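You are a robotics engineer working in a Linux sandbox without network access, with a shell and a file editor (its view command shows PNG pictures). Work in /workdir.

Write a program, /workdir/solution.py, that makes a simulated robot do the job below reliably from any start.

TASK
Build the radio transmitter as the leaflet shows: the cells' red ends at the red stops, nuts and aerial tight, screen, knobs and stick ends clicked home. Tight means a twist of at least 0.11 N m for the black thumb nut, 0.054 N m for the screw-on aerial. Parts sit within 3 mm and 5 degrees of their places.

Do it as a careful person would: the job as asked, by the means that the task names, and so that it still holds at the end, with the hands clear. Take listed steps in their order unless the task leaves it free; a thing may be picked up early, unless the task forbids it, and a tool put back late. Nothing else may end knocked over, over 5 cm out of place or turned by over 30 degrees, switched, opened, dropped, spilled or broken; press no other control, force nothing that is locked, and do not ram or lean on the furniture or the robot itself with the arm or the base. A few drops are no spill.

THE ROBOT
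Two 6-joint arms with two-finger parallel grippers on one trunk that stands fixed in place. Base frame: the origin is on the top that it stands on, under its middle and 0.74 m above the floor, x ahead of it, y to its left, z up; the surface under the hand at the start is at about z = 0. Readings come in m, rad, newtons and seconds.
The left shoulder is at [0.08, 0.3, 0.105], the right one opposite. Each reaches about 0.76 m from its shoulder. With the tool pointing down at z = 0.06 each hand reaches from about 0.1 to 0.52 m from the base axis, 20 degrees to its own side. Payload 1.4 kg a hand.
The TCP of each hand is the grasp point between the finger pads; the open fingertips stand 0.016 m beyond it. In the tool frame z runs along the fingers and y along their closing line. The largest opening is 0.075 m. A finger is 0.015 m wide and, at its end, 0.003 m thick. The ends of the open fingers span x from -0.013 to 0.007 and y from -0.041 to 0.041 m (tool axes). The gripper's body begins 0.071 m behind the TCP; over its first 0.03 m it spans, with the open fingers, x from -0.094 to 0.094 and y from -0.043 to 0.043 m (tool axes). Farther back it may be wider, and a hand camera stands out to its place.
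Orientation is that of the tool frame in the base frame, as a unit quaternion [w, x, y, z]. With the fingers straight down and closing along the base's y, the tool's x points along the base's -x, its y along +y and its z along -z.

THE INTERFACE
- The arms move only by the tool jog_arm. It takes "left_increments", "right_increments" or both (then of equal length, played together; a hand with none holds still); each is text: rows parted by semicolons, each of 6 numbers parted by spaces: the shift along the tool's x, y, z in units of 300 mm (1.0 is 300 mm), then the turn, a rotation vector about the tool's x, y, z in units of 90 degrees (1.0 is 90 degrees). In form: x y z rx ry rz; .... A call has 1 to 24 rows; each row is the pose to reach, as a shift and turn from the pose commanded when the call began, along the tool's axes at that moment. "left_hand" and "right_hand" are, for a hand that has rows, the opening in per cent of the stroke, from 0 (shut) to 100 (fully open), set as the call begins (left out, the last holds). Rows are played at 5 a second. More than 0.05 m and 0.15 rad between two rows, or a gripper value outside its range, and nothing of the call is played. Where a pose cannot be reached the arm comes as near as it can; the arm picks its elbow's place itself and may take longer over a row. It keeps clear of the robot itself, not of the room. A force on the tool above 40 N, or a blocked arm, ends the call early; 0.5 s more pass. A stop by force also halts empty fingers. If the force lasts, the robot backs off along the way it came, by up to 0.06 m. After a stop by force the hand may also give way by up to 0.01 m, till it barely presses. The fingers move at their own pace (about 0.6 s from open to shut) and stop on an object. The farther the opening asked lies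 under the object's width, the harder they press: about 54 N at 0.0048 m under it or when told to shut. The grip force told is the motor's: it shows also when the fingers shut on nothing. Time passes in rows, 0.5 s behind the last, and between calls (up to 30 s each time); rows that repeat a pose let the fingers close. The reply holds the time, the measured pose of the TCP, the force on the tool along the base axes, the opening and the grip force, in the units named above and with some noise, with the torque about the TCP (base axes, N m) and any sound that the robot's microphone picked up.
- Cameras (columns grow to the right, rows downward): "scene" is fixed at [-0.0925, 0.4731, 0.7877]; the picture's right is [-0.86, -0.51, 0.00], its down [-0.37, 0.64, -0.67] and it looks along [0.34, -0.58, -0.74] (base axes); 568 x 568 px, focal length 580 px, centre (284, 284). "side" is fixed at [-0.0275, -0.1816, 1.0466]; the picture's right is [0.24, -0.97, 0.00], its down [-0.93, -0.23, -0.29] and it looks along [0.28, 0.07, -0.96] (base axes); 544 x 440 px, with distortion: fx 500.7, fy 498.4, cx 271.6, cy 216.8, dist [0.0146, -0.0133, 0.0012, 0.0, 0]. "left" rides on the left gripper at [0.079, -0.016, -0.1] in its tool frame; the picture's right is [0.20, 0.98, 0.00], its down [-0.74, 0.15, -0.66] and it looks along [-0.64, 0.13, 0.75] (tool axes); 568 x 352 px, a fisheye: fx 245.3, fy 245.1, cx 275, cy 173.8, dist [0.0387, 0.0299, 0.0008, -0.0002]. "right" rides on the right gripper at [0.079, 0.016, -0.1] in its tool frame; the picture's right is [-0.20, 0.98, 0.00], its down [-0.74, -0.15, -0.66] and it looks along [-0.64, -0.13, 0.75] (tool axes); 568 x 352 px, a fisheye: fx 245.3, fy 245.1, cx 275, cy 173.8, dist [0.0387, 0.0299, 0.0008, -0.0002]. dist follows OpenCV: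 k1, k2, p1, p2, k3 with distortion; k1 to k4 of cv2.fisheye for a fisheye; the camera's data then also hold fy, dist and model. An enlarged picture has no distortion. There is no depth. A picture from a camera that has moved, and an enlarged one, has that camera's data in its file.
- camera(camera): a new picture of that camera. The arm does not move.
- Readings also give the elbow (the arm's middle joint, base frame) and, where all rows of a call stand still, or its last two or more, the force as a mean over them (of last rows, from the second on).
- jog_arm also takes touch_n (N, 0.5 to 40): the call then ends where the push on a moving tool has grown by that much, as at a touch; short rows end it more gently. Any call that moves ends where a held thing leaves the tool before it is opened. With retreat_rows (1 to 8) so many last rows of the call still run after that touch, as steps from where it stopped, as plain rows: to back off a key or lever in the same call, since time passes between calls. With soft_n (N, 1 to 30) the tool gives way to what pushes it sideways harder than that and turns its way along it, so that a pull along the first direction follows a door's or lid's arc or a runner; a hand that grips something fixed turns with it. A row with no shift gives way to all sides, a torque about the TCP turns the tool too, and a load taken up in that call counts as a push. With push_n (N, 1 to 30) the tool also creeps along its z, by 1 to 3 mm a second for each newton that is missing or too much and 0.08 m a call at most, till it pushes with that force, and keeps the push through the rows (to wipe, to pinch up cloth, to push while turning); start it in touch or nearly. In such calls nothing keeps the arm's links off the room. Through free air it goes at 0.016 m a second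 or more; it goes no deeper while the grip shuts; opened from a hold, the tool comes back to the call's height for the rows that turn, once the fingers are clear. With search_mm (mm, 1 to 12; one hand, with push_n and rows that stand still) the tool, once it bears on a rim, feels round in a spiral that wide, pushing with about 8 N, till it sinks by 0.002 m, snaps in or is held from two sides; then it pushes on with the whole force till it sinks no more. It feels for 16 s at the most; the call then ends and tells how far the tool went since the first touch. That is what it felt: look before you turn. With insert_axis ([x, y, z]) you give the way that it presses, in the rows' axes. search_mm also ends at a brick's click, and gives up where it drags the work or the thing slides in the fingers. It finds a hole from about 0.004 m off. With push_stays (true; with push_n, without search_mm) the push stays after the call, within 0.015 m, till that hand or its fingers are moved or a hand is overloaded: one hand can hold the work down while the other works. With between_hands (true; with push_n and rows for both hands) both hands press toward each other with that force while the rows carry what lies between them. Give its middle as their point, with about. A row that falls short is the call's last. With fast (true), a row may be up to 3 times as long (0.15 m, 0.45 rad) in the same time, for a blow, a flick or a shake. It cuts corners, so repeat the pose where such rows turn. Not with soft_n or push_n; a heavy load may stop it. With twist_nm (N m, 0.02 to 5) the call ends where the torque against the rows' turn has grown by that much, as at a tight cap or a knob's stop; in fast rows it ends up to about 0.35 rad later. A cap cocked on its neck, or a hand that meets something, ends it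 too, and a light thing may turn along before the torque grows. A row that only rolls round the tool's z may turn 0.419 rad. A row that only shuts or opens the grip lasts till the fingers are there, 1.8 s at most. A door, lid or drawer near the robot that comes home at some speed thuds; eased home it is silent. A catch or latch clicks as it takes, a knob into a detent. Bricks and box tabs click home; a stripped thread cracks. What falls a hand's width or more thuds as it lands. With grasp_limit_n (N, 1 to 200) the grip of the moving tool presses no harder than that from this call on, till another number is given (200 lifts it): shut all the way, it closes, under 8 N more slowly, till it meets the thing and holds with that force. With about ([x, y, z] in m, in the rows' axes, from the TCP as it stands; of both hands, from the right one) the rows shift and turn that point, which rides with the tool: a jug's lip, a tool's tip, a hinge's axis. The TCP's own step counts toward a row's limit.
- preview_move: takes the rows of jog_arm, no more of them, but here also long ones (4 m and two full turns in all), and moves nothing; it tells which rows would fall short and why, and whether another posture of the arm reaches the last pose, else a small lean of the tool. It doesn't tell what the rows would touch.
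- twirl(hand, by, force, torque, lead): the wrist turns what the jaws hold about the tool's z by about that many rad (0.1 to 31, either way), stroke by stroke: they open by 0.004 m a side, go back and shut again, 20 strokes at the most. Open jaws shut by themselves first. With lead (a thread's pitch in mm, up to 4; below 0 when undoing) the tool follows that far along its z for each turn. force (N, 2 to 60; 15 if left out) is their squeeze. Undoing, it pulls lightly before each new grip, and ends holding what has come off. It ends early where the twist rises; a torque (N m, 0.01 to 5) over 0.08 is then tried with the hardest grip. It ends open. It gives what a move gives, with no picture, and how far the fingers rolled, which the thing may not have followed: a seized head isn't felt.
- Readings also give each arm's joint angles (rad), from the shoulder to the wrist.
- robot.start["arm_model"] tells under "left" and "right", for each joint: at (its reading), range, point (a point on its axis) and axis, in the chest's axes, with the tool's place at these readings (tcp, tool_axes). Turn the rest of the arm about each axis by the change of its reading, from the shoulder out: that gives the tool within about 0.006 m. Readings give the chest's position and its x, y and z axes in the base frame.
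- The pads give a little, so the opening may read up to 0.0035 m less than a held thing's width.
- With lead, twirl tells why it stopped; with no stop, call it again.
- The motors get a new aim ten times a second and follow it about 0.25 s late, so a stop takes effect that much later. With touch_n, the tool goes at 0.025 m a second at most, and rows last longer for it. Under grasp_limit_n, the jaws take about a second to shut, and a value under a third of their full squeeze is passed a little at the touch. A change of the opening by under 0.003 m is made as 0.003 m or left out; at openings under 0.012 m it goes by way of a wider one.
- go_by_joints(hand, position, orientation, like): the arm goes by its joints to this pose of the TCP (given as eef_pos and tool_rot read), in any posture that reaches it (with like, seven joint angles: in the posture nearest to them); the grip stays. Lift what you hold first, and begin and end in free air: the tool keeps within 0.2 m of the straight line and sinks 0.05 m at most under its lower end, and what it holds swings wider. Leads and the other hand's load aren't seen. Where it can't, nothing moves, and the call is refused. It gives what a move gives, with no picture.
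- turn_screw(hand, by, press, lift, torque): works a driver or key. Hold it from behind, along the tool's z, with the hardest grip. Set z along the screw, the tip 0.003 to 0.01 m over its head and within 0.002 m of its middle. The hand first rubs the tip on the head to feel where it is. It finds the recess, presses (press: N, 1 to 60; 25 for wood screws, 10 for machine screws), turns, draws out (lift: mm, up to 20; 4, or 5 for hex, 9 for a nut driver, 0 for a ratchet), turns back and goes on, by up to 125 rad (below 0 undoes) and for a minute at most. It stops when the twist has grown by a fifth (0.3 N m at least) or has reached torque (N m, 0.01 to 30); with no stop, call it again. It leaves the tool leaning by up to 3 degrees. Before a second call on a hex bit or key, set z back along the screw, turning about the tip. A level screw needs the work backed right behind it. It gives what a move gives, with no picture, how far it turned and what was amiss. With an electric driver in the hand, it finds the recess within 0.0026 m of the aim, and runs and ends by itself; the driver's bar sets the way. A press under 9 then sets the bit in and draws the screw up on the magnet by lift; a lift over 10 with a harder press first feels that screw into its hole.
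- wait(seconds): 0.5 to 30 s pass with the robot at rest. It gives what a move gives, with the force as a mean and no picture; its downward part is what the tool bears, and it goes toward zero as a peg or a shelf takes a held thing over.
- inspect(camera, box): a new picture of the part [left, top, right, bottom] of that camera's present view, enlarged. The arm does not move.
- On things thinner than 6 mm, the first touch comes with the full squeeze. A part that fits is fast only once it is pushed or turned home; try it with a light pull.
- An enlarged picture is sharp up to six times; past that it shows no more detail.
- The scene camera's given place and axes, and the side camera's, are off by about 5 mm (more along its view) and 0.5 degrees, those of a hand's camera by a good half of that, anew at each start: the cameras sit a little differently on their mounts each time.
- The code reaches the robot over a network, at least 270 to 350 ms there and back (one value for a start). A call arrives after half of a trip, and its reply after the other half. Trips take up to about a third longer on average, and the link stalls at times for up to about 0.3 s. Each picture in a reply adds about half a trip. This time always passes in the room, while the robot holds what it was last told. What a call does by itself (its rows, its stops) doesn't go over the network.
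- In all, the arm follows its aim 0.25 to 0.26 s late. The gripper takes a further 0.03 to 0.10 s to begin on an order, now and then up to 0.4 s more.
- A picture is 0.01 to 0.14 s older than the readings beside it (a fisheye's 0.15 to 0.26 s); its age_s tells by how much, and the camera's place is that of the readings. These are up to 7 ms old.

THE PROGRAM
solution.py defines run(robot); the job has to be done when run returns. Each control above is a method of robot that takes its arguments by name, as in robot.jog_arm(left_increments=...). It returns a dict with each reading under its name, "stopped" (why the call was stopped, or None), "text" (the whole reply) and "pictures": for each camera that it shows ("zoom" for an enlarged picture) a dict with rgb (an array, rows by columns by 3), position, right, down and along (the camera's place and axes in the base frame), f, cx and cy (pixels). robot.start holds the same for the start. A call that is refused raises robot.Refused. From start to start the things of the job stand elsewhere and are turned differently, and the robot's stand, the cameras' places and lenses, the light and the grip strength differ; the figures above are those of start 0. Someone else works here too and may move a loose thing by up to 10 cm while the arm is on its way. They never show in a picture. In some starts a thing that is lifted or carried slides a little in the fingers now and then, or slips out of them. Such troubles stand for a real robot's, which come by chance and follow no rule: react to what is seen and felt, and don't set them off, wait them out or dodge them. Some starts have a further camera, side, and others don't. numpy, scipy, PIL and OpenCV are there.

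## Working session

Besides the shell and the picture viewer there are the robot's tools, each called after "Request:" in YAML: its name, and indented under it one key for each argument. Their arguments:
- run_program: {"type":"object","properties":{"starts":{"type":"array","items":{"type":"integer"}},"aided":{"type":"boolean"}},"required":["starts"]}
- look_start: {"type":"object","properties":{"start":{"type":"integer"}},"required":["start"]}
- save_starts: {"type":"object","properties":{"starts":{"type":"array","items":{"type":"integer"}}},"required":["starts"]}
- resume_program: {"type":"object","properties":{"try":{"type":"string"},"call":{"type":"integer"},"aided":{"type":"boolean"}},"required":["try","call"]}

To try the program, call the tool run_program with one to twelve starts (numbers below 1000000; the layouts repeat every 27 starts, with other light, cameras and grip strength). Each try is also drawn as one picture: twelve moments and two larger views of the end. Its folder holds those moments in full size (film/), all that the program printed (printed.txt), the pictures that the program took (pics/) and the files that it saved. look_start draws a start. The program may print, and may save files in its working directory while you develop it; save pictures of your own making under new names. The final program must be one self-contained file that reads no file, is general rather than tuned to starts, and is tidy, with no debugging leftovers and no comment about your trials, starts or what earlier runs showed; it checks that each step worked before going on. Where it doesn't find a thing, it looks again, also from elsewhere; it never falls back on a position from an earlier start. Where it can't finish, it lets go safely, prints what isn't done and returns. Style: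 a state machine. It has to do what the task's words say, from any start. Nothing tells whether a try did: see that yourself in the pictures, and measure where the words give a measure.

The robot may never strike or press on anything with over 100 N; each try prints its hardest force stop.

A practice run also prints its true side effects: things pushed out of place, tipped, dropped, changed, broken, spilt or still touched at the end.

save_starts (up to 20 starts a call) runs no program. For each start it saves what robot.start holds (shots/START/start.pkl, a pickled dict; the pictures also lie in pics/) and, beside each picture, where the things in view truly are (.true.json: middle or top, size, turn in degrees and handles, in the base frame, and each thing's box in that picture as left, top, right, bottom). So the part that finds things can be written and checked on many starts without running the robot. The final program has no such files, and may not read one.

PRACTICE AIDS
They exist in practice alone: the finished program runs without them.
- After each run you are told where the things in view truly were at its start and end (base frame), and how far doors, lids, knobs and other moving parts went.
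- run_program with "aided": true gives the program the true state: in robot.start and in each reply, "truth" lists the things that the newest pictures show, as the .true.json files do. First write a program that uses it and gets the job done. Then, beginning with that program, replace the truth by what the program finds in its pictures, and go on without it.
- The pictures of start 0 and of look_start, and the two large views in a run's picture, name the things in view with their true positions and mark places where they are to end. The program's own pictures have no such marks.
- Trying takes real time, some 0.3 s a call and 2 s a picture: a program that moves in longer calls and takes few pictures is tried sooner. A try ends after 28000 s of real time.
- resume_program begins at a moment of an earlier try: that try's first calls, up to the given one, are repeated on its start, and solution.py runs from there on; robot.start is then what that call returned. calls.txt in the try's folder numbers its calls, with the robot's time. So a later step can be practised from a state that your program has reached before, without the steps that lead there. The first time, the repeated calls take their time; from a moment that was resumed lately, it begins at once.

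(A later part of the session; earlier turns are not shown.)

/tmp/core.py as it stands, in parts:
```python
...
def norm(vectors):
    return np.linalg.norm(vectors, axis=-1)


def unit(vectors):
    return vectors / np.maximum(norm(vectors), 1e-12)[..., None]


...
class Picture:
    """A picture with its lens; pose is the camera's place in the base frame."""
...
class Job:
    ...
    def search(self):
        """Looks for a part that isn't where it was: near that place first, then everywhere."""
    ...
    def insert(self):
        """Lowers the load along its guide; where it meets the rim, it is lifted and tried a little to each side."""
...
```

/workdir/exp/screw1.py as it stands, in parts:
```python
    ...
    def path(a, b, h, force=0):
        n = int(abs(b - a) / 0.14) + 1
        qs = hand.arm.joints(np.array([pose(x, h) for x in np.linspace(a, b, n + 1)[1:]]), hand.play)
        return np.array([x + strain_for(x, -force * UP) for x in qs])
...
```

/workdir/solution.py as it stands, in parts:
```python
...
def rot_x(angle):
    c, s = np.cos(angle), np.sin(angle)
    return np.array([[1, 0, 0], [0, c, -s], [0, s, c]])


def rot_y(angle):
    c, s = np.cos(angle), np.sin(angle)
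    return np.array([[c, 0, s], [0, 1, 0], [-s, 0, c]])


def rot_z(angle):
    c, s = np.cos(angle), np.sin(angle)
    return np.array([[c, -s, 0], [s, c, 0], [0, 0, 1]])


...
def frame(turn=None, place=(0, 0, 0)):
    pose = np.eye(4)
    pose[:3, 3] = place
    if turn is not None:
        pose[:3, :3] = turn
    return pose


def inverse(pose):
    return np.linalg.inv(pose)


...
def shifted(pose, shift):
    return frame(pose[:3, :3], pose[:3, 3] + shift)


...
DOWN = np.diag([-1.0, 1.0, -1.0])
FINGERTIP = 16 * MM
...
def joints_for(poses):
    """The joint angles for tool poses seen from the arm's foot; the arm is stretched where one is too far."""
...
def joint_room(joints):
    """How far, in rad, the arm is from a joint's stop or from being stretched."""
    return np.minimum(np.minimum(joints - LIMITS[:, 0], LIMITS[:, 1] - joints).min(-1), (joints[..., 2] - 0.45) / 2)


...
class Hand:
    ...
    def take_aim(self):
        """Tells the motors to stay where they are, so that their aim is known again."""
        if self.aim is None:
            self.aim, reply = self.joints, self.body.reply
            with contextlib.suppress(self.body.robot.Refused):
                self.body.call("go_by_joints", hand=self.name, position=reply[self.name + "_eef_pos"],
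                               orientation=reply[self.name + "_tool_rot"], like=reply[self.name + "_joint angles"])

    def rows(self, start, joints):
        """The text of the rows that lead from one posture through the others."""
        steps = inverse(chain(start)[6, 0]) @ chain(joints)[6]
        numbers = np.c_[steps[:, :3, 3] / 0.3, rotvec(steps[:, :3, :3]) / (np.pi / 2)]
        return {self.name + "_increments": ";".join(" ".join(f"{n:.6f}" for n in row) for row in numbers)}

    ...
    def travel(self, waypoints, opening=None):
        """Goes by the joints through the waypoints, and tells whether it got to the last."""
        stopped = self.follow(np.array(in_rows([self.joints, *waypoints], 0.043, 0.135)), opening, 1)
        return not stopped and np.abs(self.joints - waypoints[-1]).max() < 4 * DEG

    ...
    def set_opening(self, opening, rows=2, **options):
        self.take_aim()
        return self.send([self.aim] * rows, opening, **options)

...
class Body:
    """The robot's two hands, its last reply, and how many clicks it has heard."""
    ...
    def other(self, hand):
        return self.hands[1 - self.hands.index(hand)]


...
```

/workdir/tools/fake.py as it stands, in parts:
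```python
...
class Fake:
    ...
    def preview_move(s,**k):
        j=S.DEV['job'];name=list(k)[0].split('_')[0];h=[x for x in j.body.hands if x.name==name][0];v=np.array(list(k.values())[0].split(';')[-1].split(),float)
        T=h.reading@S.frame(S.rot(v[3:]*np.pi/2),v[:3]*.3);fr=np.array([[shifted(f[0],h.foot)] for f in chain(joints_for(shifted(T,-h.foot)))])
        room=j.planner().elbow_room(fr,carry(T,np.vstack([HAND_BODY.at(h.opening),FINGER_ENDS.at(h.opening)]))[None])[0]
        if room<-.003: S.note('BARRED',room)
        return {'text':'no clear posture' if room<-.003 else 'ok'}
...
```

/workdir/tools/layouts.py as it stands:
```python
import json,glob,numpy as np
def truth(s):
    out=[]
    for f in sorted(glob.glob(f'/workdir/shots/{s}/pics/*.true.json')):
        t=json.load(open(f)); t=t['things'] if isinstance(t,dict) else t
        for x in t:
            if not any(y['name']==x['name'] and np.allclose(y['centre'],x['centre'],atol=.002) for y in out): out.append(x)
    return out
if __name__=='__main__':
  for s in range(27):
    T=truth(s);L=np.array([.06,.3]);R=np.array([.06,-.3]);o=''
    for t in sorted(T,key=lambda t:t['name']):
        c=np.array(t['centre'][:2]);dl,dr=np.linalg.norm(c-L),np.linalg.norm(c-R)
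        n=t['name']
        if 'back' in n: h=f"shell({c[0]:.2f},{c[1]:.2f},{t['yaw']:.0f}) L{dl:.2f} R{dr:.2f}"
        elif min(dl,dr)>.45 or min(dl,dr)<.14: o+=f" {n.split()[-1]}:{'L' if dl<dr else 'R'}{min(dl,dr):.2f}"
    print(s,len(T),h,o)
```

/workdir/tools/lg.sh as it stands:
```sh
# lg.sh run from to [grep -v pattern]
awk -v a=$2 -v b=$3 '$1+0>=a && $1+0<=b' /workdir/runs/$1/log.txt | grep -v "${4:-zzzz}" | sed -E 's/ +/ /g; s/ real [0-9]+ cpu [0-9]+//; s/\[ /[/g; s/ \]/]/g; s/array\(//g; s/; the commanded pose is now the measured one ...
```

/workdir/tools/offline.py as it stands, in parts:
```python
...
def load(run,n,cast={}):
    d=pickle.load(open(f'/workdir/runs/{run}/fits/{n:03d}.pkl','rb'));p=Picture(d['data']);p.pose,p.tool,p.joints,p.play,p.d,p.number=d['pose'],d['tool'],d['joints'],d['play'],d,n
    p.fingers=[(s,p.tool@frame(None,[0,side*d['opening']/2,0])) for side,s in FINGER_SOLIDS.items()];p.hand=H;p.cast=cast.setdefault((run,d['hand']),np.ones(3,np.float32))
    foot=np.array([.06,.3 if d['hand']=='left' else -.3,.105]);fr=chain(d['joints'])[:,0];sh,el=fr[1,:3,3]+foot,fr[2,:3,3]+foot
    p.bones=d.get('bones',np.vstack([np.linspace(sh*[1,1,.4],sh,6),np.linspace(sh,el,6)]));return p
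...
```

View /workdir/view/m.jpg

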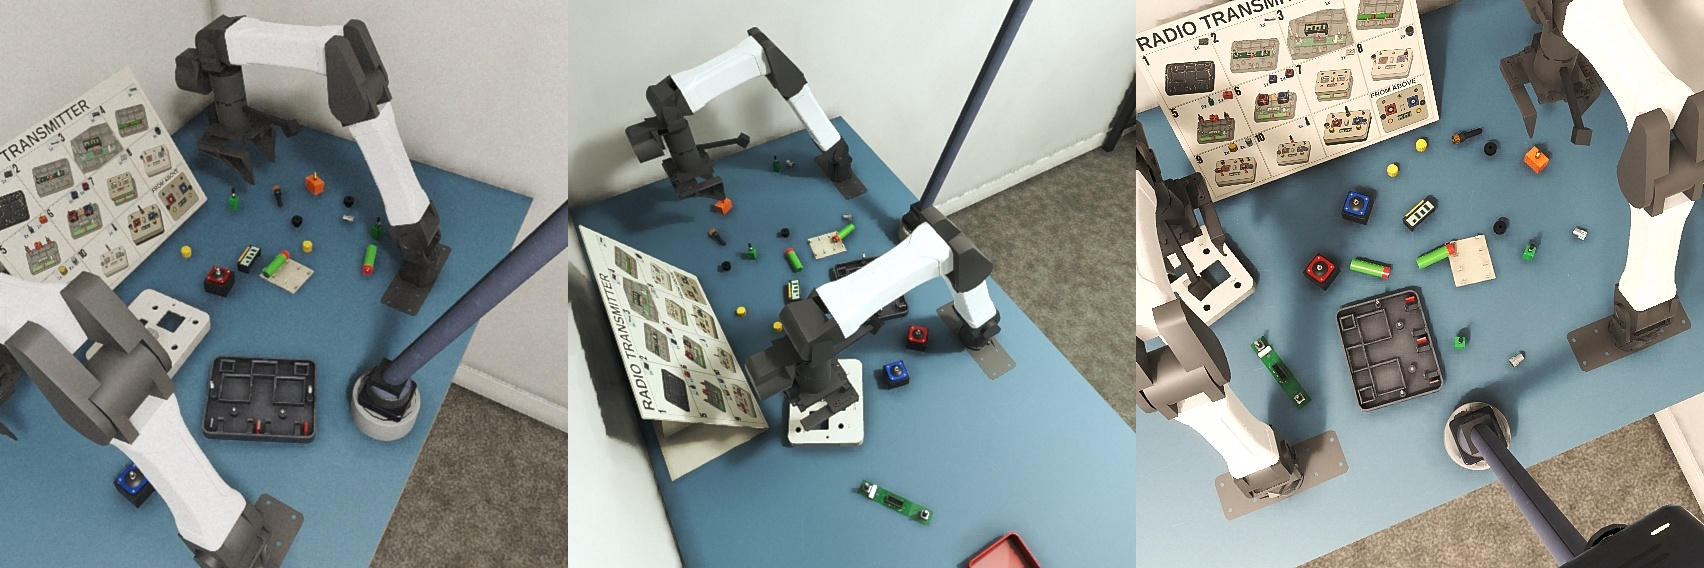

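```bash
cd /workdir; export OMP_NUM_THREADS=1 OPENBLAS_NUM_THREADS=1; cat > /tmp/t.py <<'E'
import sys,pickle; sys.path.insert(0,'/tmp')
from core import *
np.set_printoptions(precision=3,suppress=True)
for n,a,c,b in ((7,(430,154),(224,110),(490,6)),(7,(224,110),(430,154),(229,0)),(0,(208,205),(128,267),(132,66)),(3,(200,428),(122,284),(75,418)),(12,(301,120),(79,199),(275,0))):
    s=pickle.load(open('/workdir/shots/%d/start.pkl'%n,'rb')); P=Picture(s['pictures']['scene']); k=P.size[0]/568
    d=s['pictures']['scene']; o=np.array(d['position'])
    def ray(u,v): return np.array(d['along'])+np.array(d['right'])*(u*k-d['cx'])/d['f']+np.array(d['down'])*(v*k-d['cy'])/d['f']
    r=ray(*a); p=o-r*o[2]/r[2]; r=ray(*c); e=o-r*o[2]/r[2]; t=unit(e-p); r=ray(*b); q=o+r*((p-o)@t)/(r@t)
    print(n,P.size,p,e,q,q[2]/norm((q-p)[:2]),norm(q-p))
E
python /tmp/t.py; bash tools/lg.sh 021_start113 1 2000 | grep -n "stick end\|ORACLE\|NOGO" | grep -v "pic\|seated" | cut -c1-210 | sed -n 1,60p
```

```text
7 [568 568] [ 0.512 -0.179  0.   ] [ 0.493  0.246 -0.   ] [ 0.663 -0.172  0.261] 1.7273604955093877 0.3013817919648732
7 [568 568] [ 0.493  0.246 -0.   ] [ 0.512 -0.179  0.   ] [0.613 0.252 0.182] 1.5086284099008263 0.21855541343923887
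0 [568 568] [ 0.522 -0.261  0.   ] [ 0.547 -0.036  0.   ] [ 0.679 -0.278  0.259] 1.6435513809308386 0.3028907726210285
3 [568 568] [0.523 0.271 0.   ] [ 0.537 -0.13   0.   ] [0.671 0.276 0.272] 1.847410691886035 0.3096083961640016
12 [568 568] [ 0.525 -0.15   0.   ] [0.528 0.263 0.   ] [ 0.647 -0.151  0.174] 1.431636784283823 0.212513824105577
74:85 find stick end 17 1.2s 0.82 [0.109, -0.236] z-0.0 0.75 [0.116, -0.062] z0.0
895:779 == choose stick end pat 1.00
896:779 plan stick end [0.12 -0.06 0.01] 1 1.0s [('right', 40, '', 14, 28, 0.95, [0.13, -0.06, 0.01])), ('right', 40, '', 14, 28, 0.29, [0.12, -0.06, 0.]))]
897:779 == approach stick end pat 0.97
898:781 ORACLE bars right [0.1 -0.07 0.01]
899:781 == choose stick end pat 0.97
900:781 plan stick end [0.12 -0.06 0.01] 1 1.1s [('right', 90, '', 14, 28, 0.05, [0.13, -0.06, 0.01])), ('right', 90, '', 14, 28, 0.01, [0.36, -0.08, 0.01]))]
901:781 == approach stick end pat 0.95
905:786 == grasp stick end pat 0.95
913:793 == set_down stick end pat 0.95
920:801 == choose stick end pat 0.95
921:801 plan stick end [0.35 -0.09 0.01] 1 1.1s [('right', 40, '', 14, 28, 0.27, [0.35, -0.08, 0.01])), ('right', 40, '', 14, 28, 0.29, [0.12, -0.06, 0.]))]
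922:801 == approach stick end pat 0.92
926:806 == grasp stick end pat 0.92
932:811 == set_down stick end pat 0.92
939:819 == choose stick end pat 0.92
940:819 plan stick end [0.12 -0.06 0.01] 1 0.0s [('left', 0, '', 14, 28, 0.04, [0.12, -0.06, 0.])), ('left', 0, '', 14, 28, 0.01, [0.3 , 0.19, 0.04]))]
941:819 == approach stick end pat 0.90
946:825 == grasp stick end pat 0.90
954:832 == carry stick end pat 0.90
959:834 == align stick end pat 0.90
965:837 == insert stick end pat 0.90
969:840 == push stick end pat 0.90 h 0.9
973:842 == check stick end pat 0.90 h -2.0
977:846 == choose stick end pat 1.00
978:846 plan stick end [0.11 -0.24 0.01] 1 1.5s [('left', -38, 'rough', 14, 20, 1.91, [0.11, -0.25, 0.01])), ('left', -38, 'rough', 14, 24, 0.82, [0.12, -0.07, 0.01]))]
979:846 == approach stick end pat 0.97
980:848 ORACLE bars left [0.11 -0.23 0.02]
981:848 == choose stick end pat 0.97
982:848 plan stick end [0.11 -0.24 0.01] 1 1.5s [('left', -48, 'rough', 14, 20, 1.95, [0.11, -0.25, 0.01])), ('left', -48, 'rough', 14, 24, 0.86, [0.12, -0.07, 0.01]))]
983:848 == approach stick end pat 0.95
984:850 ORACLE bars left [0.11 -0.23 0.02]
985:850 == choose stick end pat 0.95
986:850 plan stick end [0.11 -0.24 0.01] 1 1.5s [('right', 0, 'rough', 14, 20, 2.45, [0.11, -0.25, 0.01])), ('right', 0, 'rough', 14, 24, 0.7, [0.12, -0.07, 0.01]))]
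987:850 == approach stick end pat 0.92
989:853 ORACLE bars right [0.11 -0.23 0.02]
990:853 == choose stick end pat 0.92
991:853 plan stick end [0.11 -0.24 0.01] 1 1.4s [('right', 20, 'rough', 14, 20, 2.51, [0.11, -0.25, 0.01])), ('right', 20, 'rough', 14, 24, 0.91, [0.28, -0.19, 0.01]))]
992:853 == approach stick end pat 0.90
993:855 ORACLE bars right [0.11 -0.23 0.02]
994:855 == choose stick end pat 0.90
995:855 plan stick end [0.11 -0.24 0.01] 1 1.4s [('left', -20, 'rough', 14, 24, 2.81, [0.11, -0.25, 0.01])), ('left', -20, 'rough', 14, 24, 0.74, [0.12, -0.07, 0.01]))]
996:855 == approach stick end pat 0.87
997:857 ORACLE bars left [0.11 -0.23 0.02]
998:857 == choose stick end pat 0.87
999:857 plan stick end [0.11 -0.24 0.01] 1 1.3s [('right', -20, 'rough', 14, 20, 3.36, [0.11, -0.25, 0.01])), ('right', -20, 'rough', 14, 24, 0.75, [0.12, -0.07, 0.01]))]
1000:857 == approach stick end pat 0.85
1001:859 ORACLE bars right [0.11 -0.24 0.02]
1002:859 == choose stick end pat 0.85
1003:859 plan stick end [0.11 -0.24 0.01] 1 1.2s [('left', -38, 'rough', 22, 29, 4.83, [0.11, -0.25, 0.01])), ('left', -38, 'rough', 22, 32, 1.65, [0.28, -0.19, 0.01]))]
1004:859 == approach stick end pat 0.82
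1005:861 ORACLE bars left [0.11 -0.23 0.02]
1006:861 == choose stick end pat 0.82
1007:861 plan stick end [0.11 -0.24 0.01] 1 1.2s None
1008:861 == reconsider stick end pat 0.80
1015:870 == choose stick end pat 0.65
1016:870 plan stick end [0.11 -0.24 0.01] 1 1.4s [('left', -38, 'rough', 14, 20, 1.94, [0.11, -0.24, 0.01])), ('left', -38, 'rough', 14, 24, 0.82, [0.12, -0.07, 0.01]))]
1017:870 == approach stick end pat 0.62
1019:873 ORACLE bars left [0.11 -0.23 0.02]
1020:873 == choose stick end pat 0.62
```

```bash
cd /workdir; cat tools/selffit.py | cut -c1-220; cat tools/oracle.py | cut -c1-220; ls runs/013*/ | head -20
```

```text
import pickle,re,sys,numpy as np
sys.path.insert(0,'/tmp')
from core import *
from scipy.optimize import minimize
out=pickle.load(open('runs/013_start14/probe.pkl','rb'))
out=[o for o in out if 'in reach' in o[2] or 'meet' in o[2] and 'another' not in o[2]]
G=np.array([o[0] for o in out]);Q=np.array([o[1] for o in out]);ok=np.array(['in reach' in o[2] for o in out])
foot=np.array([.06,.3,.105]);fr=chain(Q)
P=np.vstack([HAND_BODY.at(.075),FINGER_ENDS.at(.075)[::4]])
W=P@fr[6,:,:3,:3].transpose(0,2,1)+fr[6,:,None,:3,3]
sh,up=fr[1,:,None,:3,3],fr[1,:,None,:3,2]
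al=np.clip(((W-sh)*up).sum(2,keepdims=True),0,UPPER_ARM);d_up=norm(W-sh-al*up).min(1)
zz=np.clip(W[...,2],-.105,0);d_base=np.hypot(norm(W[...,:2]),W[...,2]-zz).min(1)
d_plate=norm(np.maximum(np.abs(W-[0,0,-.095])-[.037,.101,.01],0)).min(1)
d_post=(norm((W+foot)[...,:2])).min(1)
np.set_printoptions(precision=1,suppress=True,linewidth=200)
groups=dict(fing=FINGER_ENDS.at(.075)[::4],cam=P[P[:,0]>.015],body=HAND_BODY.at(.075)[HAND_BODY.points[:,0]<=.015])
def feats(Q,foot=foot):
    fr=chain(Q);F={}
    sh,up=fr[1,:,None,:3,3],fr[1,:,None,:3,2]
    for g,p in groups.items():
        W=p@fr[6,:,:3,:3].transpose(0,2,1)+fr[6,:,None,:3,3]
        al=np.clip(((W-sh)*up).sum(2,keepdims=True),0,UPPER_ARM);F[g+'_up']=norm(W-sh-al*up).min(1)
        F[g+'_base']=np.hypot(norm(W[...,:2]),W[...,2]-np.clip(W[...,2],-.105,-.02)).min(1)
        F[g+'_plate']=norm(np.maximum(np.abs(W-[0,0,-.095])-[.037,.101,.01],0)).min(1)
        V=W+foot;F[g+'_post']=norm(np.c_[np.maximum(norm(V[...,:2]).ravel()-.054,0),np.maximum(V[...,2].ravel()-.065,0)]).reshape(len(Q),-1).min(1)
        F[g+'_pole']=norm(V[...,:2]).min(1)
    return F
F=feats(Q);X=np.array(list(F.values())).T*1e3
th=np.array([X[ok,i].min()*.9 for i in range(X.shape[1])])
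def err(th): p=(X>th).all(1);return (p&~ok).sum()+(~p&ok).sum()*.7
for it in range(6):
    for i in range(len(th)):
        c=np.arange(0,120,1.);e=np.array([err(np.r_[th[:i],v,th[i+1:]]) for v in c]);th[i]=np.median(c[e==e.min()])
p=(X>th).all(1);print(dict(zip(F,th.tolist())),'false ok',(p&~ok).sum(),'false no',(~p&ok).sum(),len(ok));print('min ok',np.array([X[ok,i].min() for i in range(X.shape[1])]))
print((X-th)[p&~ok].min(1));print((X-th)[~p&ok].min(1))
q=np.array([[-1.22,-.48,2.41,1.18,.04,.56]]);T=chain(q)[6];T[0,2,3]-=.025;print({k:round(v[0]*1e3) for k,v in feats(joints_for(T)).items()})
import sys,re,pickle;sys.path.insert(0,'/tmp')
from core import *
np.set_printoptions(precision=2,suppress=True,linewidth=200)
D=pickle.load(open('/workdir/runs/018_start4/oracle.pkl','rb'))
FL,FR=np.array([.06,.3,.105]),np.array([.06,-.3,.105])
def parts(q,foot,op):
    f=chain(q)[:,0].copy();f[:,:3,3]+=foot;sh,el,wr,ne=(f[i,:3,3] for i in(1,2,3,4));be=el+f[2,:3,0]*FOREARM[0]+f[2,:3,2]*.06;L=lambda a,b:np.linspace(a,b,25)
    return dict(base=L(foot*[1,1,0],foot),upper=L(sh,el),fore=np.vstack([L(el,be),L(be,wr)]),wrist=L(wr,ne),hand=carry(f[6],np.vstack([HAND_BODY.at(op),HAND_ROUGH.at(op)])))
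if __name__=='__main__':
  rows=[]
  for qL,oL,oR,path,t in D:
    m=re.search(r'\(row (\d+): ([^;]*);',t);A=parts(qL,FL,oL);T={k:cKDTree(v) for k,v in A.items()}
    def ds(q):
        B=parts(q,FR,oR);return {a+'>'+b:T[b].query(B[a])[0].min()*1e3 for a in('fore','wrist','hand') for b in A}
    if m and 'other arm' in m.group(2):
        r=int(m.group(1))-1
        if r>4: d=ds(path[r]);e=ds(path[r-1]);k=sorted(d,key=d.get)[:3];rows.append((round(qL[0],1),'HIT',' '.join('%s %.0f(%.0f)'%(x,d[x],e[x]) for x in k)))
    elif m: rows.append((round(qL[0],1),'oth',m.group(2)))
    elif t!='refused':
        d=ds(path[-1]);k=sorted(d,key=d.get)[:2];rows.append((round(qL[0],1),'ok',' '.join('%s %.0f'%(x,d[x]) for x in k)))
  import collections;print(collections.Counter(r[:2] for r in rows))
  for p in(.1,.9,1.3):
    for r in [r for r in rows if r[0]==p and r[1]=='HIT'][:13]: print(*r)
    for r in sorted([r for r in rows if r[0]==p and r[1]=='ok'],key=lambda r:float(r[2].split()[1]))[:5]: print(*r)
calls.txt
film
film.png
log.txt
pics
printed.txt
probe.pkl
solution.py
```

```bash
cd /workdir; export OMP_NUM_THREADS=1 OPENBLAS_NUM_THREADS=1; python tools/selffit.py 2>&1 | cut -c1-400; python - <<'E'
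import pickle,collections,re
out=pickle.load(open('/workdir/runs/013_start14/probe.pkl','rb'))
print(collections.Counter(re.sub(r'[-\d.]+','#',o[2])[:200] for o in out).most_common(6))
D=pickle.load(open('/workdir/runs/018_start4/oracle.pkl','rb'))
print(collections.Counter(re.sub(r'[-\d.]+','#',o[4])[:260] for o in D).most_common(6))
E
sed -n '/development\|^def run/,$p' runs/018_start4/solution.py | tail -32 | cut -c1-220; grep -n "stick" shots/{1,5,7}/pics/000_scene.true.json | head -3; python - <<'E'
import sys; sys.path.insert(0,'/workdir/tools')
from layouts import truth
import numpy as np
for n in range(27):
    for t in truth(n):
        for s in(1,-1):
            d=np.hypot(t['centre'][0]-.06,t['centre'][1]-.3*s)
            if d<.125: print(n,t['name'],t['centre'],t['yaw'],'%.0f'%(d*1e3))
E
```

```text
{'fing_up': 29.0, 'fing_base': 70.5, 'fing_plate': 10.5, 'fing_post': 3.0, 'fing_pole': 30.0, 'cam_up': 36.5, 'cam_base': 63.0, 'cam_plate': 13.5, 'cam_post': 60.5, 'cam_pole': 90.5, 'body_up': 50.0, 'body_base': 28.0, 'body_plate': 24.0, 'body_post': 0.0, 'body_pole': 29.5} false ok 4 false no 22 451
min ok [58.6 60.2  0.   6.7 60.7 16.6 42.1 20.  69.3 87.7 48.6 41.2  0.7  0.6 34.2]
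[ 5.6 14.1 10.2  7. ]
[-23.3 -10.1 -19.6  -1.2 -19.9  -9.2 -10.3 -15.6  -2.8  -1.4  -3.1 -14.9  -2.   -1.8  -3.6  -7.9 -20.9  -4.4  -4.5  -1.3 -10.5 -10.5]
{'fing_up': 76, 'fing_base': 89, 'fing_plate': 6, 'fing_post': 122, 'fing_pole': 176, 'cam_up': 47, 'cam_base': 69, 'cam_plate': 112, 'cam_post': 209, 'cam_pole': 243, 'body_up': 63, 'body_base': 84, 'body_plate': 52, 'body_post': 80, 'body_pole': 127}
[('every row is in reach', 182), ("left hand would fall short: row # (row #: the arm would meet the robot's body; short by # m and # rad; no clear posture reaches the last pose from here)", 155), ("left hand would fall short: row # (row #: the arm would meet the robot's body; short by # m and # rad; no clear posture reaches the last pose from here; it does with the tool turned by [#, #, #] rad a", 114), ("left hand would fall short: row # (row #: the arm would meet the robot's body; short by # m and # rad; another posture of the arm reaches the last pose)", 4), ('left hand would fall short: row # (row #: joint # at its end (# is at the shoulder); short by # m and # rad; another posture of the arm reaches the last pose)', 3), ('left hand would fall short: row # (row #: joint # at its end (# is at the shoulder); short by # m and # rad; no clear posture reaches the last pose from here)', 3)]
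[('every row is in reach', 188), ('right hand would fall short: row # (row #: the arm would meet the other arm; short by # m and # rad; no clear posture reaches the last pose from here; it does with the tool turned by [#, #, #] rad about the base axes)', 6), ('right hand would fall short: row #, #, #, #, #, #, #, #, #, #, #, #, #, # (row #: joint # at its end (# is at the shoulder); short by # m and # rad; another posture of the arm reaches the last pose)', 2), ('right hand would fall short: row #, # (row #: the arm would meet the other arm; short by # m and # rad; no clear posture reaches the last pose from here; it does with the tool turned by [#, #, #] rad about the base axes)', 2), ('right hand would fall short: row #, #, #, # (row #: the arm would meet the other arm; short by # m and # rad; no clear posture reaches the last pose from here; it does with the tool turned by [#, #, #] rad about the base axes)', 1), ("right hand would fall short: row #, #, # (row #: the arm would meet the robot's body; short by # m and # rad; no clear posture reaches the last pose from here)", 1)]
def run(robot):
    for h in ('left','right'): robot.start.setdefault('pictures',{})[h]=robot.camera(camera=h)['pictures'][h]
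    b=Body(robot);L,R=b.hands;rng=np.random.default_rng(0);out=[]
    R.travel([np.array([1.2,.3,1.4,1.3,0,-1.])]);R.travel([np.array([.7,.2,1.5,1.3,0,0.])])
    tools=POSTURE_TOOLS[:,:3,3]+R.foot
    for park in ([.1,-.1,1.6,1.4,0,0],[.9,-.1,1.6,1.4,0,0],[1.3,.2,1.3,1.4,0,0]):
        L.travel([np.array(park)]);R.aim=None;R.take_aim()
        for i in range(70):
            while True:
                T=frame(rot([*rng.normal(0,.2,2),0])@rot_z(rng.uniform(0,7))@DOWN,[rng.uniform(.1,.36),rng.uniform(.13,.3),rng.uniform(.03,.15)]);q=joints_for(shifted(T,-R.foot))
                if joint_room(q)>.04: break
            mid=q-[0,0,0,0,0,0];T2=shifted(T,np.array([.03,-.2,0]));q0=joints_for(shifted(T2,-R.foot))
            path=np.vstack([np.linspace(R.aim,q0,5)[1:],np.linspace(q0,q,21)[1:]])
            try: t=robot.preview_move(**R.rows(R.aim,path))['text']
            except robot.Refused as e: t='refused'
            out.append((L.joints,L.opening,R.opening,path,t))
    pickle.dump(out,open('oracle.pkl','wb'))
shots/1/pics/000_scene.true.json:1:{"time_s": 0.0, "things": [{"name": "transmitter back shell", "centre": [0.291, 0.053, 0.026], "size": [0.17, 0.14, 0.052], "yaw": -90.0, "tilt": 0, "foot_top_z": [0.0, 0.052], "box": [209, 218, 308, 299]}, {"name": "transmitter face shell", "centre": [0.416, 0.235, 0.019], "size": [0.17, 0.14, 0.038], "yaw": 3.0, "tilt": 0, "foot_top_z": [0.0, 0.038], "box": [127, 144, 209, 233]}, {"name": "main board", "centre": [0.131, 0.159, 0.019], "size": [0.134, 0.026, 0.038], "yaw": 18.0, "tilt": 0, "foot_top_z": [0.0, 0.038], "box": [178, 302, 206, 376]}, {"name": "radio module", "centre": [0.489, -0.257, 0.023], "size": [0.034, 0.022, 0.045], "yaw": -103.0, "tilt": 0, "foot_top_z": [0.0, 0.045], "box": [420, 162, 433, 181]}, {"name": "red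 stick gimbal", "centre": [0.473, 0.081, 0.025], "size": [0.042, 0.042, 0.05], "yaw": 80.0, "tilt": 0, "foot_top_z": [0.0, 0.05], "box": [239, 151, 267, 181]}, {"name": "toggle unit", "centre": [0.161, 0.013, 0.026], "size": [0.016, 0.016, 0.052], "yaw": -42.0, "tilt": 0, "foot_top_z": [0.0, 0.052], "box": [268, 319, 281, 335]}, {"name": "green round cell", "centre": [0.145, -0.141, 0.012], "size": [0.065, 0.018, 0.018], "yaw": -11.0, "tilt": 5, "foot_top_z": [0.0, 0.024], "box": [350, 324, 369, 362]}, {"name": "blue stick gimbal", "centre": [0.28, 0.305, 0.025], "size": [0.042, 0.042, 0.05], "yaw": 121.0, "tilt": 0, "foot_top_z": [0.0, 0.05], "box": [105, 235, 137, 268]}, {"name": "toggle unit", "centre": [0.437, -0.019, 0.026], "size": [0.016, 0.016, 0.052], "yaw": -22.0, "tilt": 0, "foot_top_z": [0.0, 0.052], "box": [298, 177, 310, 195]}, {"name": "green round cell", "centre": [0.294, -0.129, 0.009], "size": [0.065, 0.018, 0.018], "yaw": 110.0, "tilt": 0, "foot_top_z": [0.0, 0.018], "box": [340, 255, 376, 273]}, {"name": "display screen", "centre": [0.37, -0.114, 0.01], "size": [0.056, 0.024, 0.02], "yaw": 134.0, "tilt": 0, "foot_top_z": [0.0, 0.021], "box": [337, 210, 368, 239]}, {"name": "black thumb nut", "centre": [0.426, -0.177, 0.009], "size": [0.022, 0.022, 0.018], "yaw": -102.0, "tilt": 0, "foot_top_z": [0.0, 0.018], "box": [381, 193, 393, 206]}, {"name": "silver stick end", "centre": [0.119, -0.233, 0.007], "size": [0.014, 0.014, 0.021], "yaw": -80.0, "tilt": 90, "foot_top_z": [0.0, 0.014], "box": [404, 358, 418, 367]}, {"name": "yellow knob", "centre": [0.485, -0.11, 0.008], "size": [0.018, 0.018, 0.015], "yaw": -98.0, "tilt": 0, "foot_top_z": [0.0, 0.015], "box": [348, 164, 358, 176]}, {"name": "black thumb nut", "centre": [0.337, -0.232, 0.009], "size": [0.022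, 0.022, 0.018], "yaw": -11.0, "tilt": 0, "foot_top_z": [0.0, 0.018], "box": [409, 239, 421, 252]}, {"name": "silver stick end", "centre": [0.311, -0.326, 0.007], "size": [0.014, 0.014, 0.021], "yaw": -44.0, "tilt": 90, "foot_top_z": [0.0, 0.014]}]}
shots/5/pics/000_scene.true.json:1:{"time_s": 0.0, "things": [{"name": "transmitter back shell", "centre": [0.291, 0.153, 0.026], "size": [0.17, 0.14, 0.052], "yaw": -90.0, "tilt": 0, "foot_top_z": [0.0, 0.052], "box": [240, 260, 338, 348]}, {"name": "transmitter face shell", "centre": [0.353, 0.354, 0.019], "size": [0.17, 0.14, 0.038], "yaw": -3.0, "tilt": 0, "foot_top_z": [0.0, 0.038], "box": [207, 195, 299, 269]}, {"name": "main board", "centre": [0.135, 0.506, 0.019], "size": [0.134, 0.026, 0.038], "yaw": 3.0, "tilt": 0, "foot_top_z": [0.0, 0.038], "box": [109, 216, 155, 259]}, {"name": "radio module", "centre": [0.322, -0.193, 0.023], "size": [0.034, 0.022, 0.045], "yaw": 100.0, "tilt": 0, "foot_top_z": [0.0, 0.045], "box": [411, 402, 436, 427]}, {"name": "red stick gimbal", "centre": [0.41, 0.593, 0.025], "size": [0.042, 0.042, 0.05], "yaw": -19.0, "tilt": 0, "foot_top_z": [0.0, 0.05]}, {"name": "toggle unit", "centre": [0.193, 0.051, 0.026], "size": [0.016, 0.016, 0.052], "yaw": 130.0, "tilt": 0, "foot_top_z": [0.0, 0.052], "box": [278, 351, 288, 369]}, {"name": "green round cell", "centre": [0.105, 0.004, 0.009], "size": [0.065, 0.018, 0.018], "yaw": -117.0, "tilt": 0, "foot_top_z": [0.0, 0.018], "box": [254, 390, 271, 426]}, {"name": "blue stick gimbal", "centre": [0.354, 0.497, 0.025], "size": [0.042, 0.042, 0.05], "yaw": 141.0, "tilt": 0, "foot_top_z": [0.0, 0.05], "box": [207, 183, 227, 205]}, {"name": "toggle unit", "centre": [0.277, -0.13, 0.026], "size": [0.016, 0.016, 0.052], "yaw": -137.0, "tilt": 0, "foot_top_z":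 [0.0, 0.052], "box": [376, 394, 387, 412]}, {"name": "green round cell", "centre": [0.232, -0.128, 0.009], "size": [0.065, 0.018, 0.018], "yaw": -14.0, "tilt": 13, "foot_top_z": [-0.002, 0.02], "box": [344, 407, 380, 431]}, {"name": "display screen", "centre": [0.357, -0.037, 0.01], "size": [0.056, 0.024, 0.02], "yaw": 159.0, "tilt": 0, "foot_top_z": [0.0, 0.021], "box": [360, 335, 392, 357]}, {"name": "black thumb nut", "centre": [0.474, -0.127, 0.009], "size": [0.022, 0.022, 0.018], "yaw": -51.0, "tilt": 0, "foot_top_z": [0.0, 0.018], "box": [444, 337, 457, 349]}, {"name": "silver stick end", "centre": [0.12, -0.061, 0.007], "size": [0.014, 0.014, 0.021], "yaw": 21.0, "tilt": 90, "foot_top_z": [0.0, 0.014], "box": [285, 423, 297, 437]}, {"name": "yellow knob", "centre": [0.456, 0.0, 0.008], "size": [0.018, 0.018, 0.015], "yaw": -85.0, "tilt": 0, "foot_top_z": [0.0, 0.015], "box": [392, 303, 401, 313]}, {"name": "black thumb nut", "centre": [0.395, -0.127, 0.009], "size": [0.022, 0.022, 0.018], "yaw": -112.0, "tilt": 0, "foot_top_z": [0.0, 0.018], "box": [417, 360, 430, 373]}, {"name": "silver stick end", "centre": [0.111, -0.235, 0.007], "size": [0.014, 0.014, 0.021], "yaw": -67.0, "tilt": 90, "foot_top_z": [0.0, 0.014], "box": [347, 505, 362, 519]}]}
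shots/7/pics/000_scene.true.json:1:{"time_s": 0.0, "things": [{"name": "transmitter back shell", "centre": [0.262, 0.046, 0.026], "size": [0.17, 0.14, 0.052], "yaw": 5.0, "tilt": 0, "foot_top_z": [0.0, 0.052], "box": [248, 199, 333, 296]}, {"name": "transmitter face shell", "centre": [0.398, 0.335, 0.019], "size": [0.17, 0.14, 0.038], "yaw": 79.0, "tilt": 0, "foot_top_z": [0.0, 0.038], "box": [131, 111, 221, 193]}, {"name": "main board", "centre": [0.159, 0.332, 0.019], "size": [0.134, 0.026, 0.038], "yaw": 72.0, "tilt": 0, "foot_top_z": [0.0, 0.038], "box": [136, 253, 167, 284]}, {"name": "radio module", "centre": [0.545, -0.217, 0.023], "size": [0.034, 0.022, 0.045], "yaw": 22.0, "tilt": 0, "foot_top_z": [0.0, 0.045], "box": [447, 134, 465, 156]}, {"name": "red stick gimbal", "centre": [0.257, 0.326, 0.025], "size": [0.042, 0.042, 0.05], "yaw": -48.0, "tilt": 0, "foot_top_z": [0.0, 0.05], "box": [139, 196, 167, 228]}, {"name": "toggle unit", "centre": [0.223, -0.274, 0.026], "size": [0.016, 0.016, 0.052], "yaw": -160.0, "tilt": 0, "foot_top_z": [0.0, 0.052], "box": [441, 304, 455, 314]}, {"name": "green round cell", "centre": [0.199, -0.099, 0.011], "size": [0.065, 0.018, 0.018], "yaw": -25.0, "tilt": 68, "foot_top_z": [-0.003, 0.025], "box": [341, 282, 370, 314]}, {"name": "blue stick gimbal", "centre": [0.26, 0.438, 0.025], "size": [0.042, 0.042, 0.05], "yaw": -62.0, "tilt": 0, "foot_top_z": [0.0, 0.05]}, {"name": "toggle unit", "centre": [0.468, 0.059, 0.026], "size": [0.016, 0.016, 0.052], "yaw": -172.0, "tilt": 0, "foot_top_z": [0.0, 0.052], "box": [307, 138, 317, 153]}, {"name": "green round cell", "centre": [0.294, -0.079, 0.013], "size": [0.065, 0.018, 0.018], "yaw": -102.0, "tilt": 20, "foot_top_z": [-0.002, 0.028], "box": [340, 237, 375, 259]}, {"name": "display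 screen", "centre": [0.355, -0.146, 0.01], "size": [0.056, 0.024, 0.02], "yaw": -89.0, "tilt": 0, "foot_top_z": [0.0, 0.021], "box": [383, 217, 415, 237]}, {"name": "black thumb nut", "centre": [0.444, -0.127, 0.009], "size": [0.022, 0.022, 0.018], "yaw": 33.0, "tilt": 0, "foot_top_z": [0.0, 0.018], "box": [394, 176, 406, 188]}, {"name": "silver stick end", "centre": [0.138, -0.219, 0.007], "size": [0.014, 0.014, 0.021], "yaw": -53.0, "tilt": 90, "foot_top_z": [0.0, 0.014], "box": [402, 340, 415, 350]}, {"name": "yellow knob", "centre": [0.466, -0.07, 0.008], "size": [0.018, 0.018, 0.015], "yaw": 16.0, "tilt": 0, "foot_top_z": [0.0, 0.015], "box": [369, 160, 379, 170]}, {"name": "black thumb nut", "centre": [0.324, -0.224, 0.009], "size": [0.022, 0.022, 0.018], "yaw": 13.0, "tilt": 0, "foot_top_z": [0.0, 0.018], "box": [428, 246, 441, 258]}, {"name": "silver stick end", "centre": [0.293, -0.274, 0.007], "size": [0.014, 0.014, 0.021], "yaw": 126.0, "tilt": 90, "foot_top_z": [0.0, 0.014], "box": [448, 269, 461, 280]}]}
0 toggle unit [0.17, -0.354, 0.026] 164.0 123
0 green round cell [0.152, -0.281, 0.009] 106.0 94
1 silver stick end [0.119, -0.233, 0.007] -80.0 89
5 silver stick end [0.111, -0.235, 0.007] -67.0 83
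6 green round cell [0.176, -0.31, 0.009] 163.0 116
7 main board [0.159, 0.332, 0.019] 72.0 104
7 silver stick end [0.138, -0.219, 0.007] -53.0 112
16 silver stick end [0.135, -0.289, 0.007] -156.0 76
17 green round cell [0.144, -0.305, 0.013] -102.0 84
18 blue stick gimbal [0.14, 0.21, 0.025] -157.0 120
19 silver stick end [0.151, -0.295, 0.007] 172.0 91
20 green round cell [0.158, -0.27, 0.009] 120.0 102
21 toggle unit [0.153, -0.257, 0.026] 170.0 102
22 silver stick end [0.022, -0.194, 0.007] -149.0 113
23 green round cell [0.141, -0.311, 0.013] -101.0 82
24 blue stick gimbal [0.182, 0.298, 0.025] 131.0 122
26 silver stick end [0.155, -0.258, 0.011] -123.0 104
```

```bash
cd /workdir; export OMP_NUM_THREADS=1 OPENBLAS_NUM_THREADS=1; cat tools/build.sh; cat > tools/probe_base.py <<'E'


import pickle
def run(robot):
    b=Body(robot);L,R=b.hands;rng=np.random.default_rng(int(abs(R.reading[2,3])*1e5));out=[]
    def ask(H,n):
        H.aim=None;H.take_aim()
        for i in range(n):
            while True:
                az=rng.uniform(-.7,2.1) if H is R else rng.uniform(0,2.1);z=rng.uniform(-.004,.014)
                turn=rot_z(rng.uniform(0,7))@DOWN@rot_x(rng.normal(0,.2))@rot_y(rng.uniform(-.9,.7))
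                rs=np.r_[.2,.15,np.linspace(.125,.045,21)]
                T=np.array([frame(turn,[.06+r*np.cos(az),-.3+r*np.sin(az),z])@frame(None,[0,0,-FINGERTIP]) for r in rs])
                q=joints_for(shifted(T,-H.foot) if 0 else inverse(frame(None,H.foot))@T)
                if (joint_room(q)[4:18]>0).all() and np.abs(np.diff(q,axis=0)).max()<1.2: break
            keep=joint_room(q)>0;q=q[keep];rs=rs[keep]
            try: t=robot.preview_move(**H.rows(H.aim,q))['text']
            except robot.Refused as e: t='refused'
            out.append((H.name,H.opening,b.other(H).joints,q,rs,t))
        pickle.dump(out,open('oracle.pkl','wb'))
    L.travel([np.array([.7,-.1,1.6,1.4,0,0.])]);R.travel([np.array([.5,-.1,1.7,1.3,0,0.])])
    for op in (0,.02,.075):
        R.set_opening(op,4);ask(R,200 if op<.05 else 80)
    R.travel([np.array([-.7,-.1,1.6,1.4,0,0.])]);L.travel([np.array([-.9,.1,1.5,1.2,0,0.])]);L.set_opening(.02,4);ask(L,120)
    R.travel([np.array([-.7,-.6,1.2,1.4,0,0.])]);ask(L,60)
    R.travel([np.array([.1,-.1,1.6,1.4,0,0.])]);ask(L,60)
E
bash tools/build.sh tools/probe_base.py; python -m py_compile solution.py && echo ok
```

```text
#!/bin/bash
# build.sh [extra files]: final = src/[a-y]_*.py only
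cd /workdir; cat src/[a-y]_*.py "$@" > solution.py; python -m py_compile solution.py && wc -l solution.py
2457 solution.py
ok
```

Request:
run_program:
  starts: [5,16,23]
  aided: true

```text
start 5: the program ran to its end; ended at 244 s after 739 calls; force stops 0; side effects: none; picture: runs/022_start5/film.png
truly, at the start (base frame, m): transmitter back shell middle [0.291, 0.153, 0.026], turned -90.0 degrees; transmitter face shell middle [0.353, 0.354, 0.019], turned -3.0 degrees; main board middle [0.135, 0.506, 0.019], turned 3.0 degrees; radio module middle [0.322, -0.193, 0.023], turned 100.0 degrees; red stick gimbal middle [0.41, 0.593, 0.025], turned -19.0 degrees; toggle unit middle [0.193, 0.051, 0.026], turned 130.0 degrees; green round cell middle [0.105, 0.004, 0.009], turned -117.0 degrees; blue stick gimbal middle [0.354, 0.497, 0.025], turned 141.0 degrees; toggle unit middle [0.277, -0.13, 0.026], turned -137.0 degrees; green round cell middle [0.232, -0.128, 0.009], turned -14.0 degrees; display screen middle [0.357, -0.037, 0.01], turned 159.0 degrees; black thumb nut middle [0.474, -0.127, 0.009], turned -51.0 degrees; silver stick end middle [0.12, -0.061, 0.007], turned 21.0 degrees; yellow knob middle [0.456, 0.0, 0.008], turned -85.0 degrees; black thumb nut middle [0.395, -0.127, 0.009], turned -112.0 degrees; silver stick end middle [0.111, -0.235, 0.007], turned -67.0 degrees
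truly, at the end (base frame, m): transmitter back shell middle [0.291, 0.153, 0.026], turned -90.0 degrees; transmitter face shell middle [0.353, 0.354, 0.019], turned -3.0 degrees; main board middle [0.135, 0.506, 0.019], turned 3.0 degrees; radio module middle [0.322, -0.193, 0.023], turned 100.0 degrees; red stick gimbal middle [0.41, 0.593, 0.025], turned -19.0 degrees; toggle unit middle [0.193, 0.051, 0.026], turned 130.0 degrees; green round cell middle [0.105, 0.004, 0.009], turned -117.0 degrees; blue stick gimbal middle [0.354, 0.497, 0.025], turned 141.0 degrees; toggle unit middle [0.277, -0.13, 0.026], turned -137.0 degrees; green round cell middle [0.232, -0.128, 0.009], turned -14.0 degrees; display screen middle [0.357, -0.037, 0.01], turned 159.0 degrees; black thumb nut middle [0.474, -0.127, 0.009], turned -51.0 degrees; silver stick end middle [0.12, -0.061, 0.007], turned 21.0 degrees; yellow knob middle [0.456, 0.0, 0.008], turned -85.0 degrees; black thumb nut middle [0.395, -0.127, 0.009], turned -112.0 degrees; silver stick end middle [0.111, -0.235, 0.007], turned -67.0 degrees

start 16: the program ran to its end; ended at 252 s after 739 calls; force stops 0; side effects: none; picture: runs/022_start16/film.png
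truly, at the start (base frame, m): transmitter back shell middle [0.291, 0.103, 0.026], turned -90.0 degrees; transmitter face shell middle [0.353, 0.34, 0.019], turned -94.0 degrees; main board middle [0.383, 0.582, 0.019], turned 180.0 degrees; radio module middle [0.48, -0.006, 0.023], turned 35.0 degrees; red stick gimbal middle [0.149, 0.167, 0.025], turned -96.0 degrees; toggle unit middle [0.351, -0.28, 0.026], turned 101.0 degrees; green round cell middle [0.244, -0.083, 0.013], turned -82.0 degrees; blue stick gimbal middle [0.427, 0.144, 0.025], turned -125.0 degrees; toggle unit middle [0.223, -0.332, 0.026], turned -172.0 degrees; green round cell middle [0.292, -0.075, 0.013], turned -82.0 degrees; display screen middle [0.349, -0.046, 0.01], turned -94.0 degrees; black thumb nut middle [0.258, -0.233, 0.009], turned 145.0 degrees; silver stick end middle [0.136, -0.19, 0.007], turned -145.0 degrees; yellow knob middle [0.417, 0.029, 0.008], turned -43.0 degrees; black thumb nut middle [0.31, -0.198, 0.009], turned 112.0 degrees; silver stick end middle [0.135, -0.289, 0.007], turned -156.0 degrees
truly, at the end (base frame, m): transmitter back shell middle [0.291, 0.103, 0.026], turned -90.0 degrees; transmitter face shell middle [0.353, 0.34, 0.019], turned -94.0 degrees; main board middle [0.383, 0.582, 0.019], turned 180.0 degrees; radio module middle [0.48, -0.006, 0.023], turned 35.0 degrees; red stick gimbal middle [0.149, 0.167, 0.025], turned -96.0 degrees; toggle unit middle [0.351, -0.28, 0.026], turned 101.0 degrees; green round cell middle [0.244, -0.083, 0.013], turned -82.0 degrees; blue stick gimbal middle [0.427, 0.144, 0.025], turned -125.0 degrees; toggle unit middle [0.223, -0.332, 0.026], turned -172.0 degrees; green round cell middle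 [0.292, -0.075, 0.013], turned -82.0 degrees; display screen middle [0.349, -0.046, 0.01], turned -94.0 degrees; black thumb nut middle [0.258, -0.233, 0.009], turned 145.0 degrees; silver stick end middle [0.136, -0.19, 0.007], turned -145.0 degrees; yellow knob middle [0.417, 0.029, 0.008], turned -43.0 degrees; black thumb nut middle [0.31, -0.198, 0.009], turned 112.0 degrees; silver stick end middle [0.135, -0.289, 0.007], turned -156.0 degrees

start 23: the program ran to its end; ended at 301 s after 738 calls; force stops 0; side effects: none; picture: runs/022_start23/film.png
truly, at the start (base frame, m): transmitter back shell middle [0.291, -0.147, 0.026], turned -90.0 degrees; transmitter face shell middle [0.419, 0.135, 0.019], turned -109.0 degrees; main board middle [0.147, 0.177, 0.019], turned -169.0 degrees; radio module middle [0.464, -0.246, 0.023], turned 75.0 degrees; red stick gimbal middle [0.101, 0.032, 0.025], turned -140.0 degrees; toggle unit middle [0.445, -0.158, 0.026], turned 106.0 degrees; green round cell middle [0.141, -0.311, 0.013], turned -101.0 degrees; blue stick gimbal middle [0.195, 0.017, 0.025], turned 58.0 degrees; toggle unit middle [0.444, -0.574, 0.026], turned -100.0 degrees; green round cell middle [0.188, -0.32, 0.013], turned -101.0 degrees; display screen middle [0.281, -0.314, 0.01], turned 151.0 degrees; black thumb nut middle [0.259, -0.415, 0.009], turned -17.0 degrees; silver stick end middle [0.262, -0.481, 0.007], turned 68.0 degrees; yellow knob middle [0.446, -0.115, 0.008], turned 163.0 degrees; black thumb nut middle [0.311, -0.492, 0.009], turned -82.0 degrees; silver stick end middle [0.175, -0.482, 0.007], turned -151.0 degrees
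truly, at the end (base frame, m): transmitter back shell middle [0.291, -0.147, 0.026], turned -90.0 degrees; transmitter face shell middle [0.419, 0.135, 0.019], turned -109.0 degrees; main board middle [0.147, 0.177, 0.019], turned -169.0 degrees; radio module middle [0.464, -0.246, 0.023], turned 75.0 degrees; red stick gimbal middle [0.101, 0.032, 0.025], turned -140.0 degrees; toggle unit middle [0.445, -0.158, 0.026], turned 106.0 degrees; green round cell middle [0.141, -0.311, 0.013], turned -101.0 degrees; blue stick gimbal middle [0.195, 0.017, 0.025], turned 58.0 degrees; toggle unit middle [0.444, -0.574, 0.026], turned -100.0 degrees; green round cell middle [0.188, -0.32, 0.013], turned -101.0 degrees; display screen middle [0.281, -0.314, 0.01], turned 151.0 degrees; black thumb nut middle [0.259, -0.415, 0.009], turned -17.0 degrees; silver stick end middle [0.262, -0.481, 0.007], turned 68.0 degrees; yellow knob middle [0.446, -0.115, 0.008], turned 163.0 degrees; black thumb nut middle [0.311, -0.492, 0.009], turned -82.0 degrees; silver stick end middle [0.175, -0.482, 0.007], turned -151.0 degrees
```

```bash
cd /workdir; export OMP_NUM_THREADS=1 OPENBLAS_NUM_THREADS=1; cat > tools/basefit.py <<'E'
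import sys,re,pickle,glob,collections;sys.path.insert(0,'/tmp')
from core import *
np.set_printoptions(precision=2,suppress=True,linewidth=200)
D=[x for f in sorted(glob.glob('/workdir/runs/022_*/oracle.pkl')) for x in pickle.load(open(f,'rb'))]
def parse(t):
    m=re.search(r'\(row (\d+): ([^;]*); short by ([\d.]+) m and ([\d.]+)',t)
    return (int(m.group(1))-1,m.group(2),float(m.group(3)),float(m.group(4))) if m else (None,t[:20],0,0)
FEET=dict(left=np.array([.06,.3,.105]),right=np.array([.06,-.3,.105]))
if __name__=='__main__':
    print(collections.Counter((d[0],round(d[1],2),parse(d[5])[1]) for d in D))
    for name,op in (('right',0),('right',.02),('right',.075),('left',.02)):
        rs=[d[4][parse(d[5])[0]] if parse(d[5])[0] is not None else -d[4][-1] for d in D if d[0]==name and abs(d[1]-op)<.006]
        print(name,op,sorted(collections.Counter(int(round(r*1e3)) for r in rs).items()))
    print([d[5] for d in D[:3]])
E
python tools/basefit.py
```

```text
Counter({('right', 0.02, "the arm would meet the robot's body"): 586, ('right', 0.0, "the arm would meet the robot's body"): 584, ('left', 0.02, "the arm would meet the robot's body"): 583, ('right', 0.07, "the arm would meet the robot's body"): 237, ('left', 0.02, 'the arm would meet the other arm'): 133, ('right', 0.0, 'joint 6 at its end (1 is at the shoulder)'): 10, ('right', 0.02, 'every row is in reac'): 7, ('right', 0.02, 'joint 6 at its end (1 is at the shoulder)'): 7, ('right', 0.0, 'every row is in reac'): 6, ('left', 0.02, 'every row is in reac'): 4, ('right', 0.07, 'joint 6 at its end (1 is at the shoulder)'): 3})
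right 0 [(-45, 6), (45, 2), (49, 4), (53, 3), (57, 7), (61, 6), (65, 5), (69, 5), (73, 9), (77, 19), (81, 13), (85, 13), (89, 19), (93, 11), (97, 20), (101, 17), (105, 27), (109, 26), (113, 30), (117, 23), (121, 15), (125, 119), (150, 99), (200, 102)]
right 0.02 [(-45, 7), (45, 1), (49, 1), (53, 4), (57, 1), (61, 5), (65, 9), (69, 5), (73, 10), (77, 10), (81, 13), (85, 23), (89, 20), (93, 23), (97, 22), (101, 16), (105, 20), (109, 24), (113, 20), (117, 22), (121, 20), (125, 130), (150, 94), (200, 100)]
right 0.075 [(45, 1), (49, 1), (53, 1), (57, 2), (65, 1), (69, 5), (73, 5), (77, 7), (81, 2), (85, 5), (89, 3), (93, 5), (97, 6), (101, 7), (105, 7), (109, 6), (113, 8), (117, 7), (121, 8), (125, 69), (150, 48), (200, 36)]
left 0.02 [(-45, 4), (45, 2), (49, 3), (53, 3), (57, 2), (61, 3), (65, 4), (69, 7), (73, 9), (77, 11), (81, 8), (85, 13), (89, 17), (93, 11), (97, 29), (101, 22), (105, 18), (109, 24), (113, 38), (117, 51), (121, 22), (125, 168), (150, 36), (200, 215)]
["right hand would fall short: row 1, 2, 3, 4, 5, 6, 7, 8, 9, 10, 11, 12, 13, 14, 15, 16, 17, 18, 19, 20, 21, 22, 23 (row 1: the arm would meet the robot's body; short by 0.038 m and 0.122 rad; no clear posture reaches the last pose from here)", "right hand would fall short: row 13, 14, 15, 16, 17, 18, 19, 20, 21, 22, 23 (row 13: the arm would meet the robot's body; short by 0.006 m and 0.0 rad; no clear posture reaches the last pose from here; it does with the tool turned by [-0.14, 0.489, 0.122] rad about the base axes)", "right hand would fall short: row 3, 4, 5, 6, 7, 8, 9, 10, 11, 12, 13, 14, 15, 16, 17, 18, 19, 20 (row 3: the arm would meet the robot's body; short by 0.012 m and 0.0 rad; no clear posture reaches the last pose from here)"]
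```

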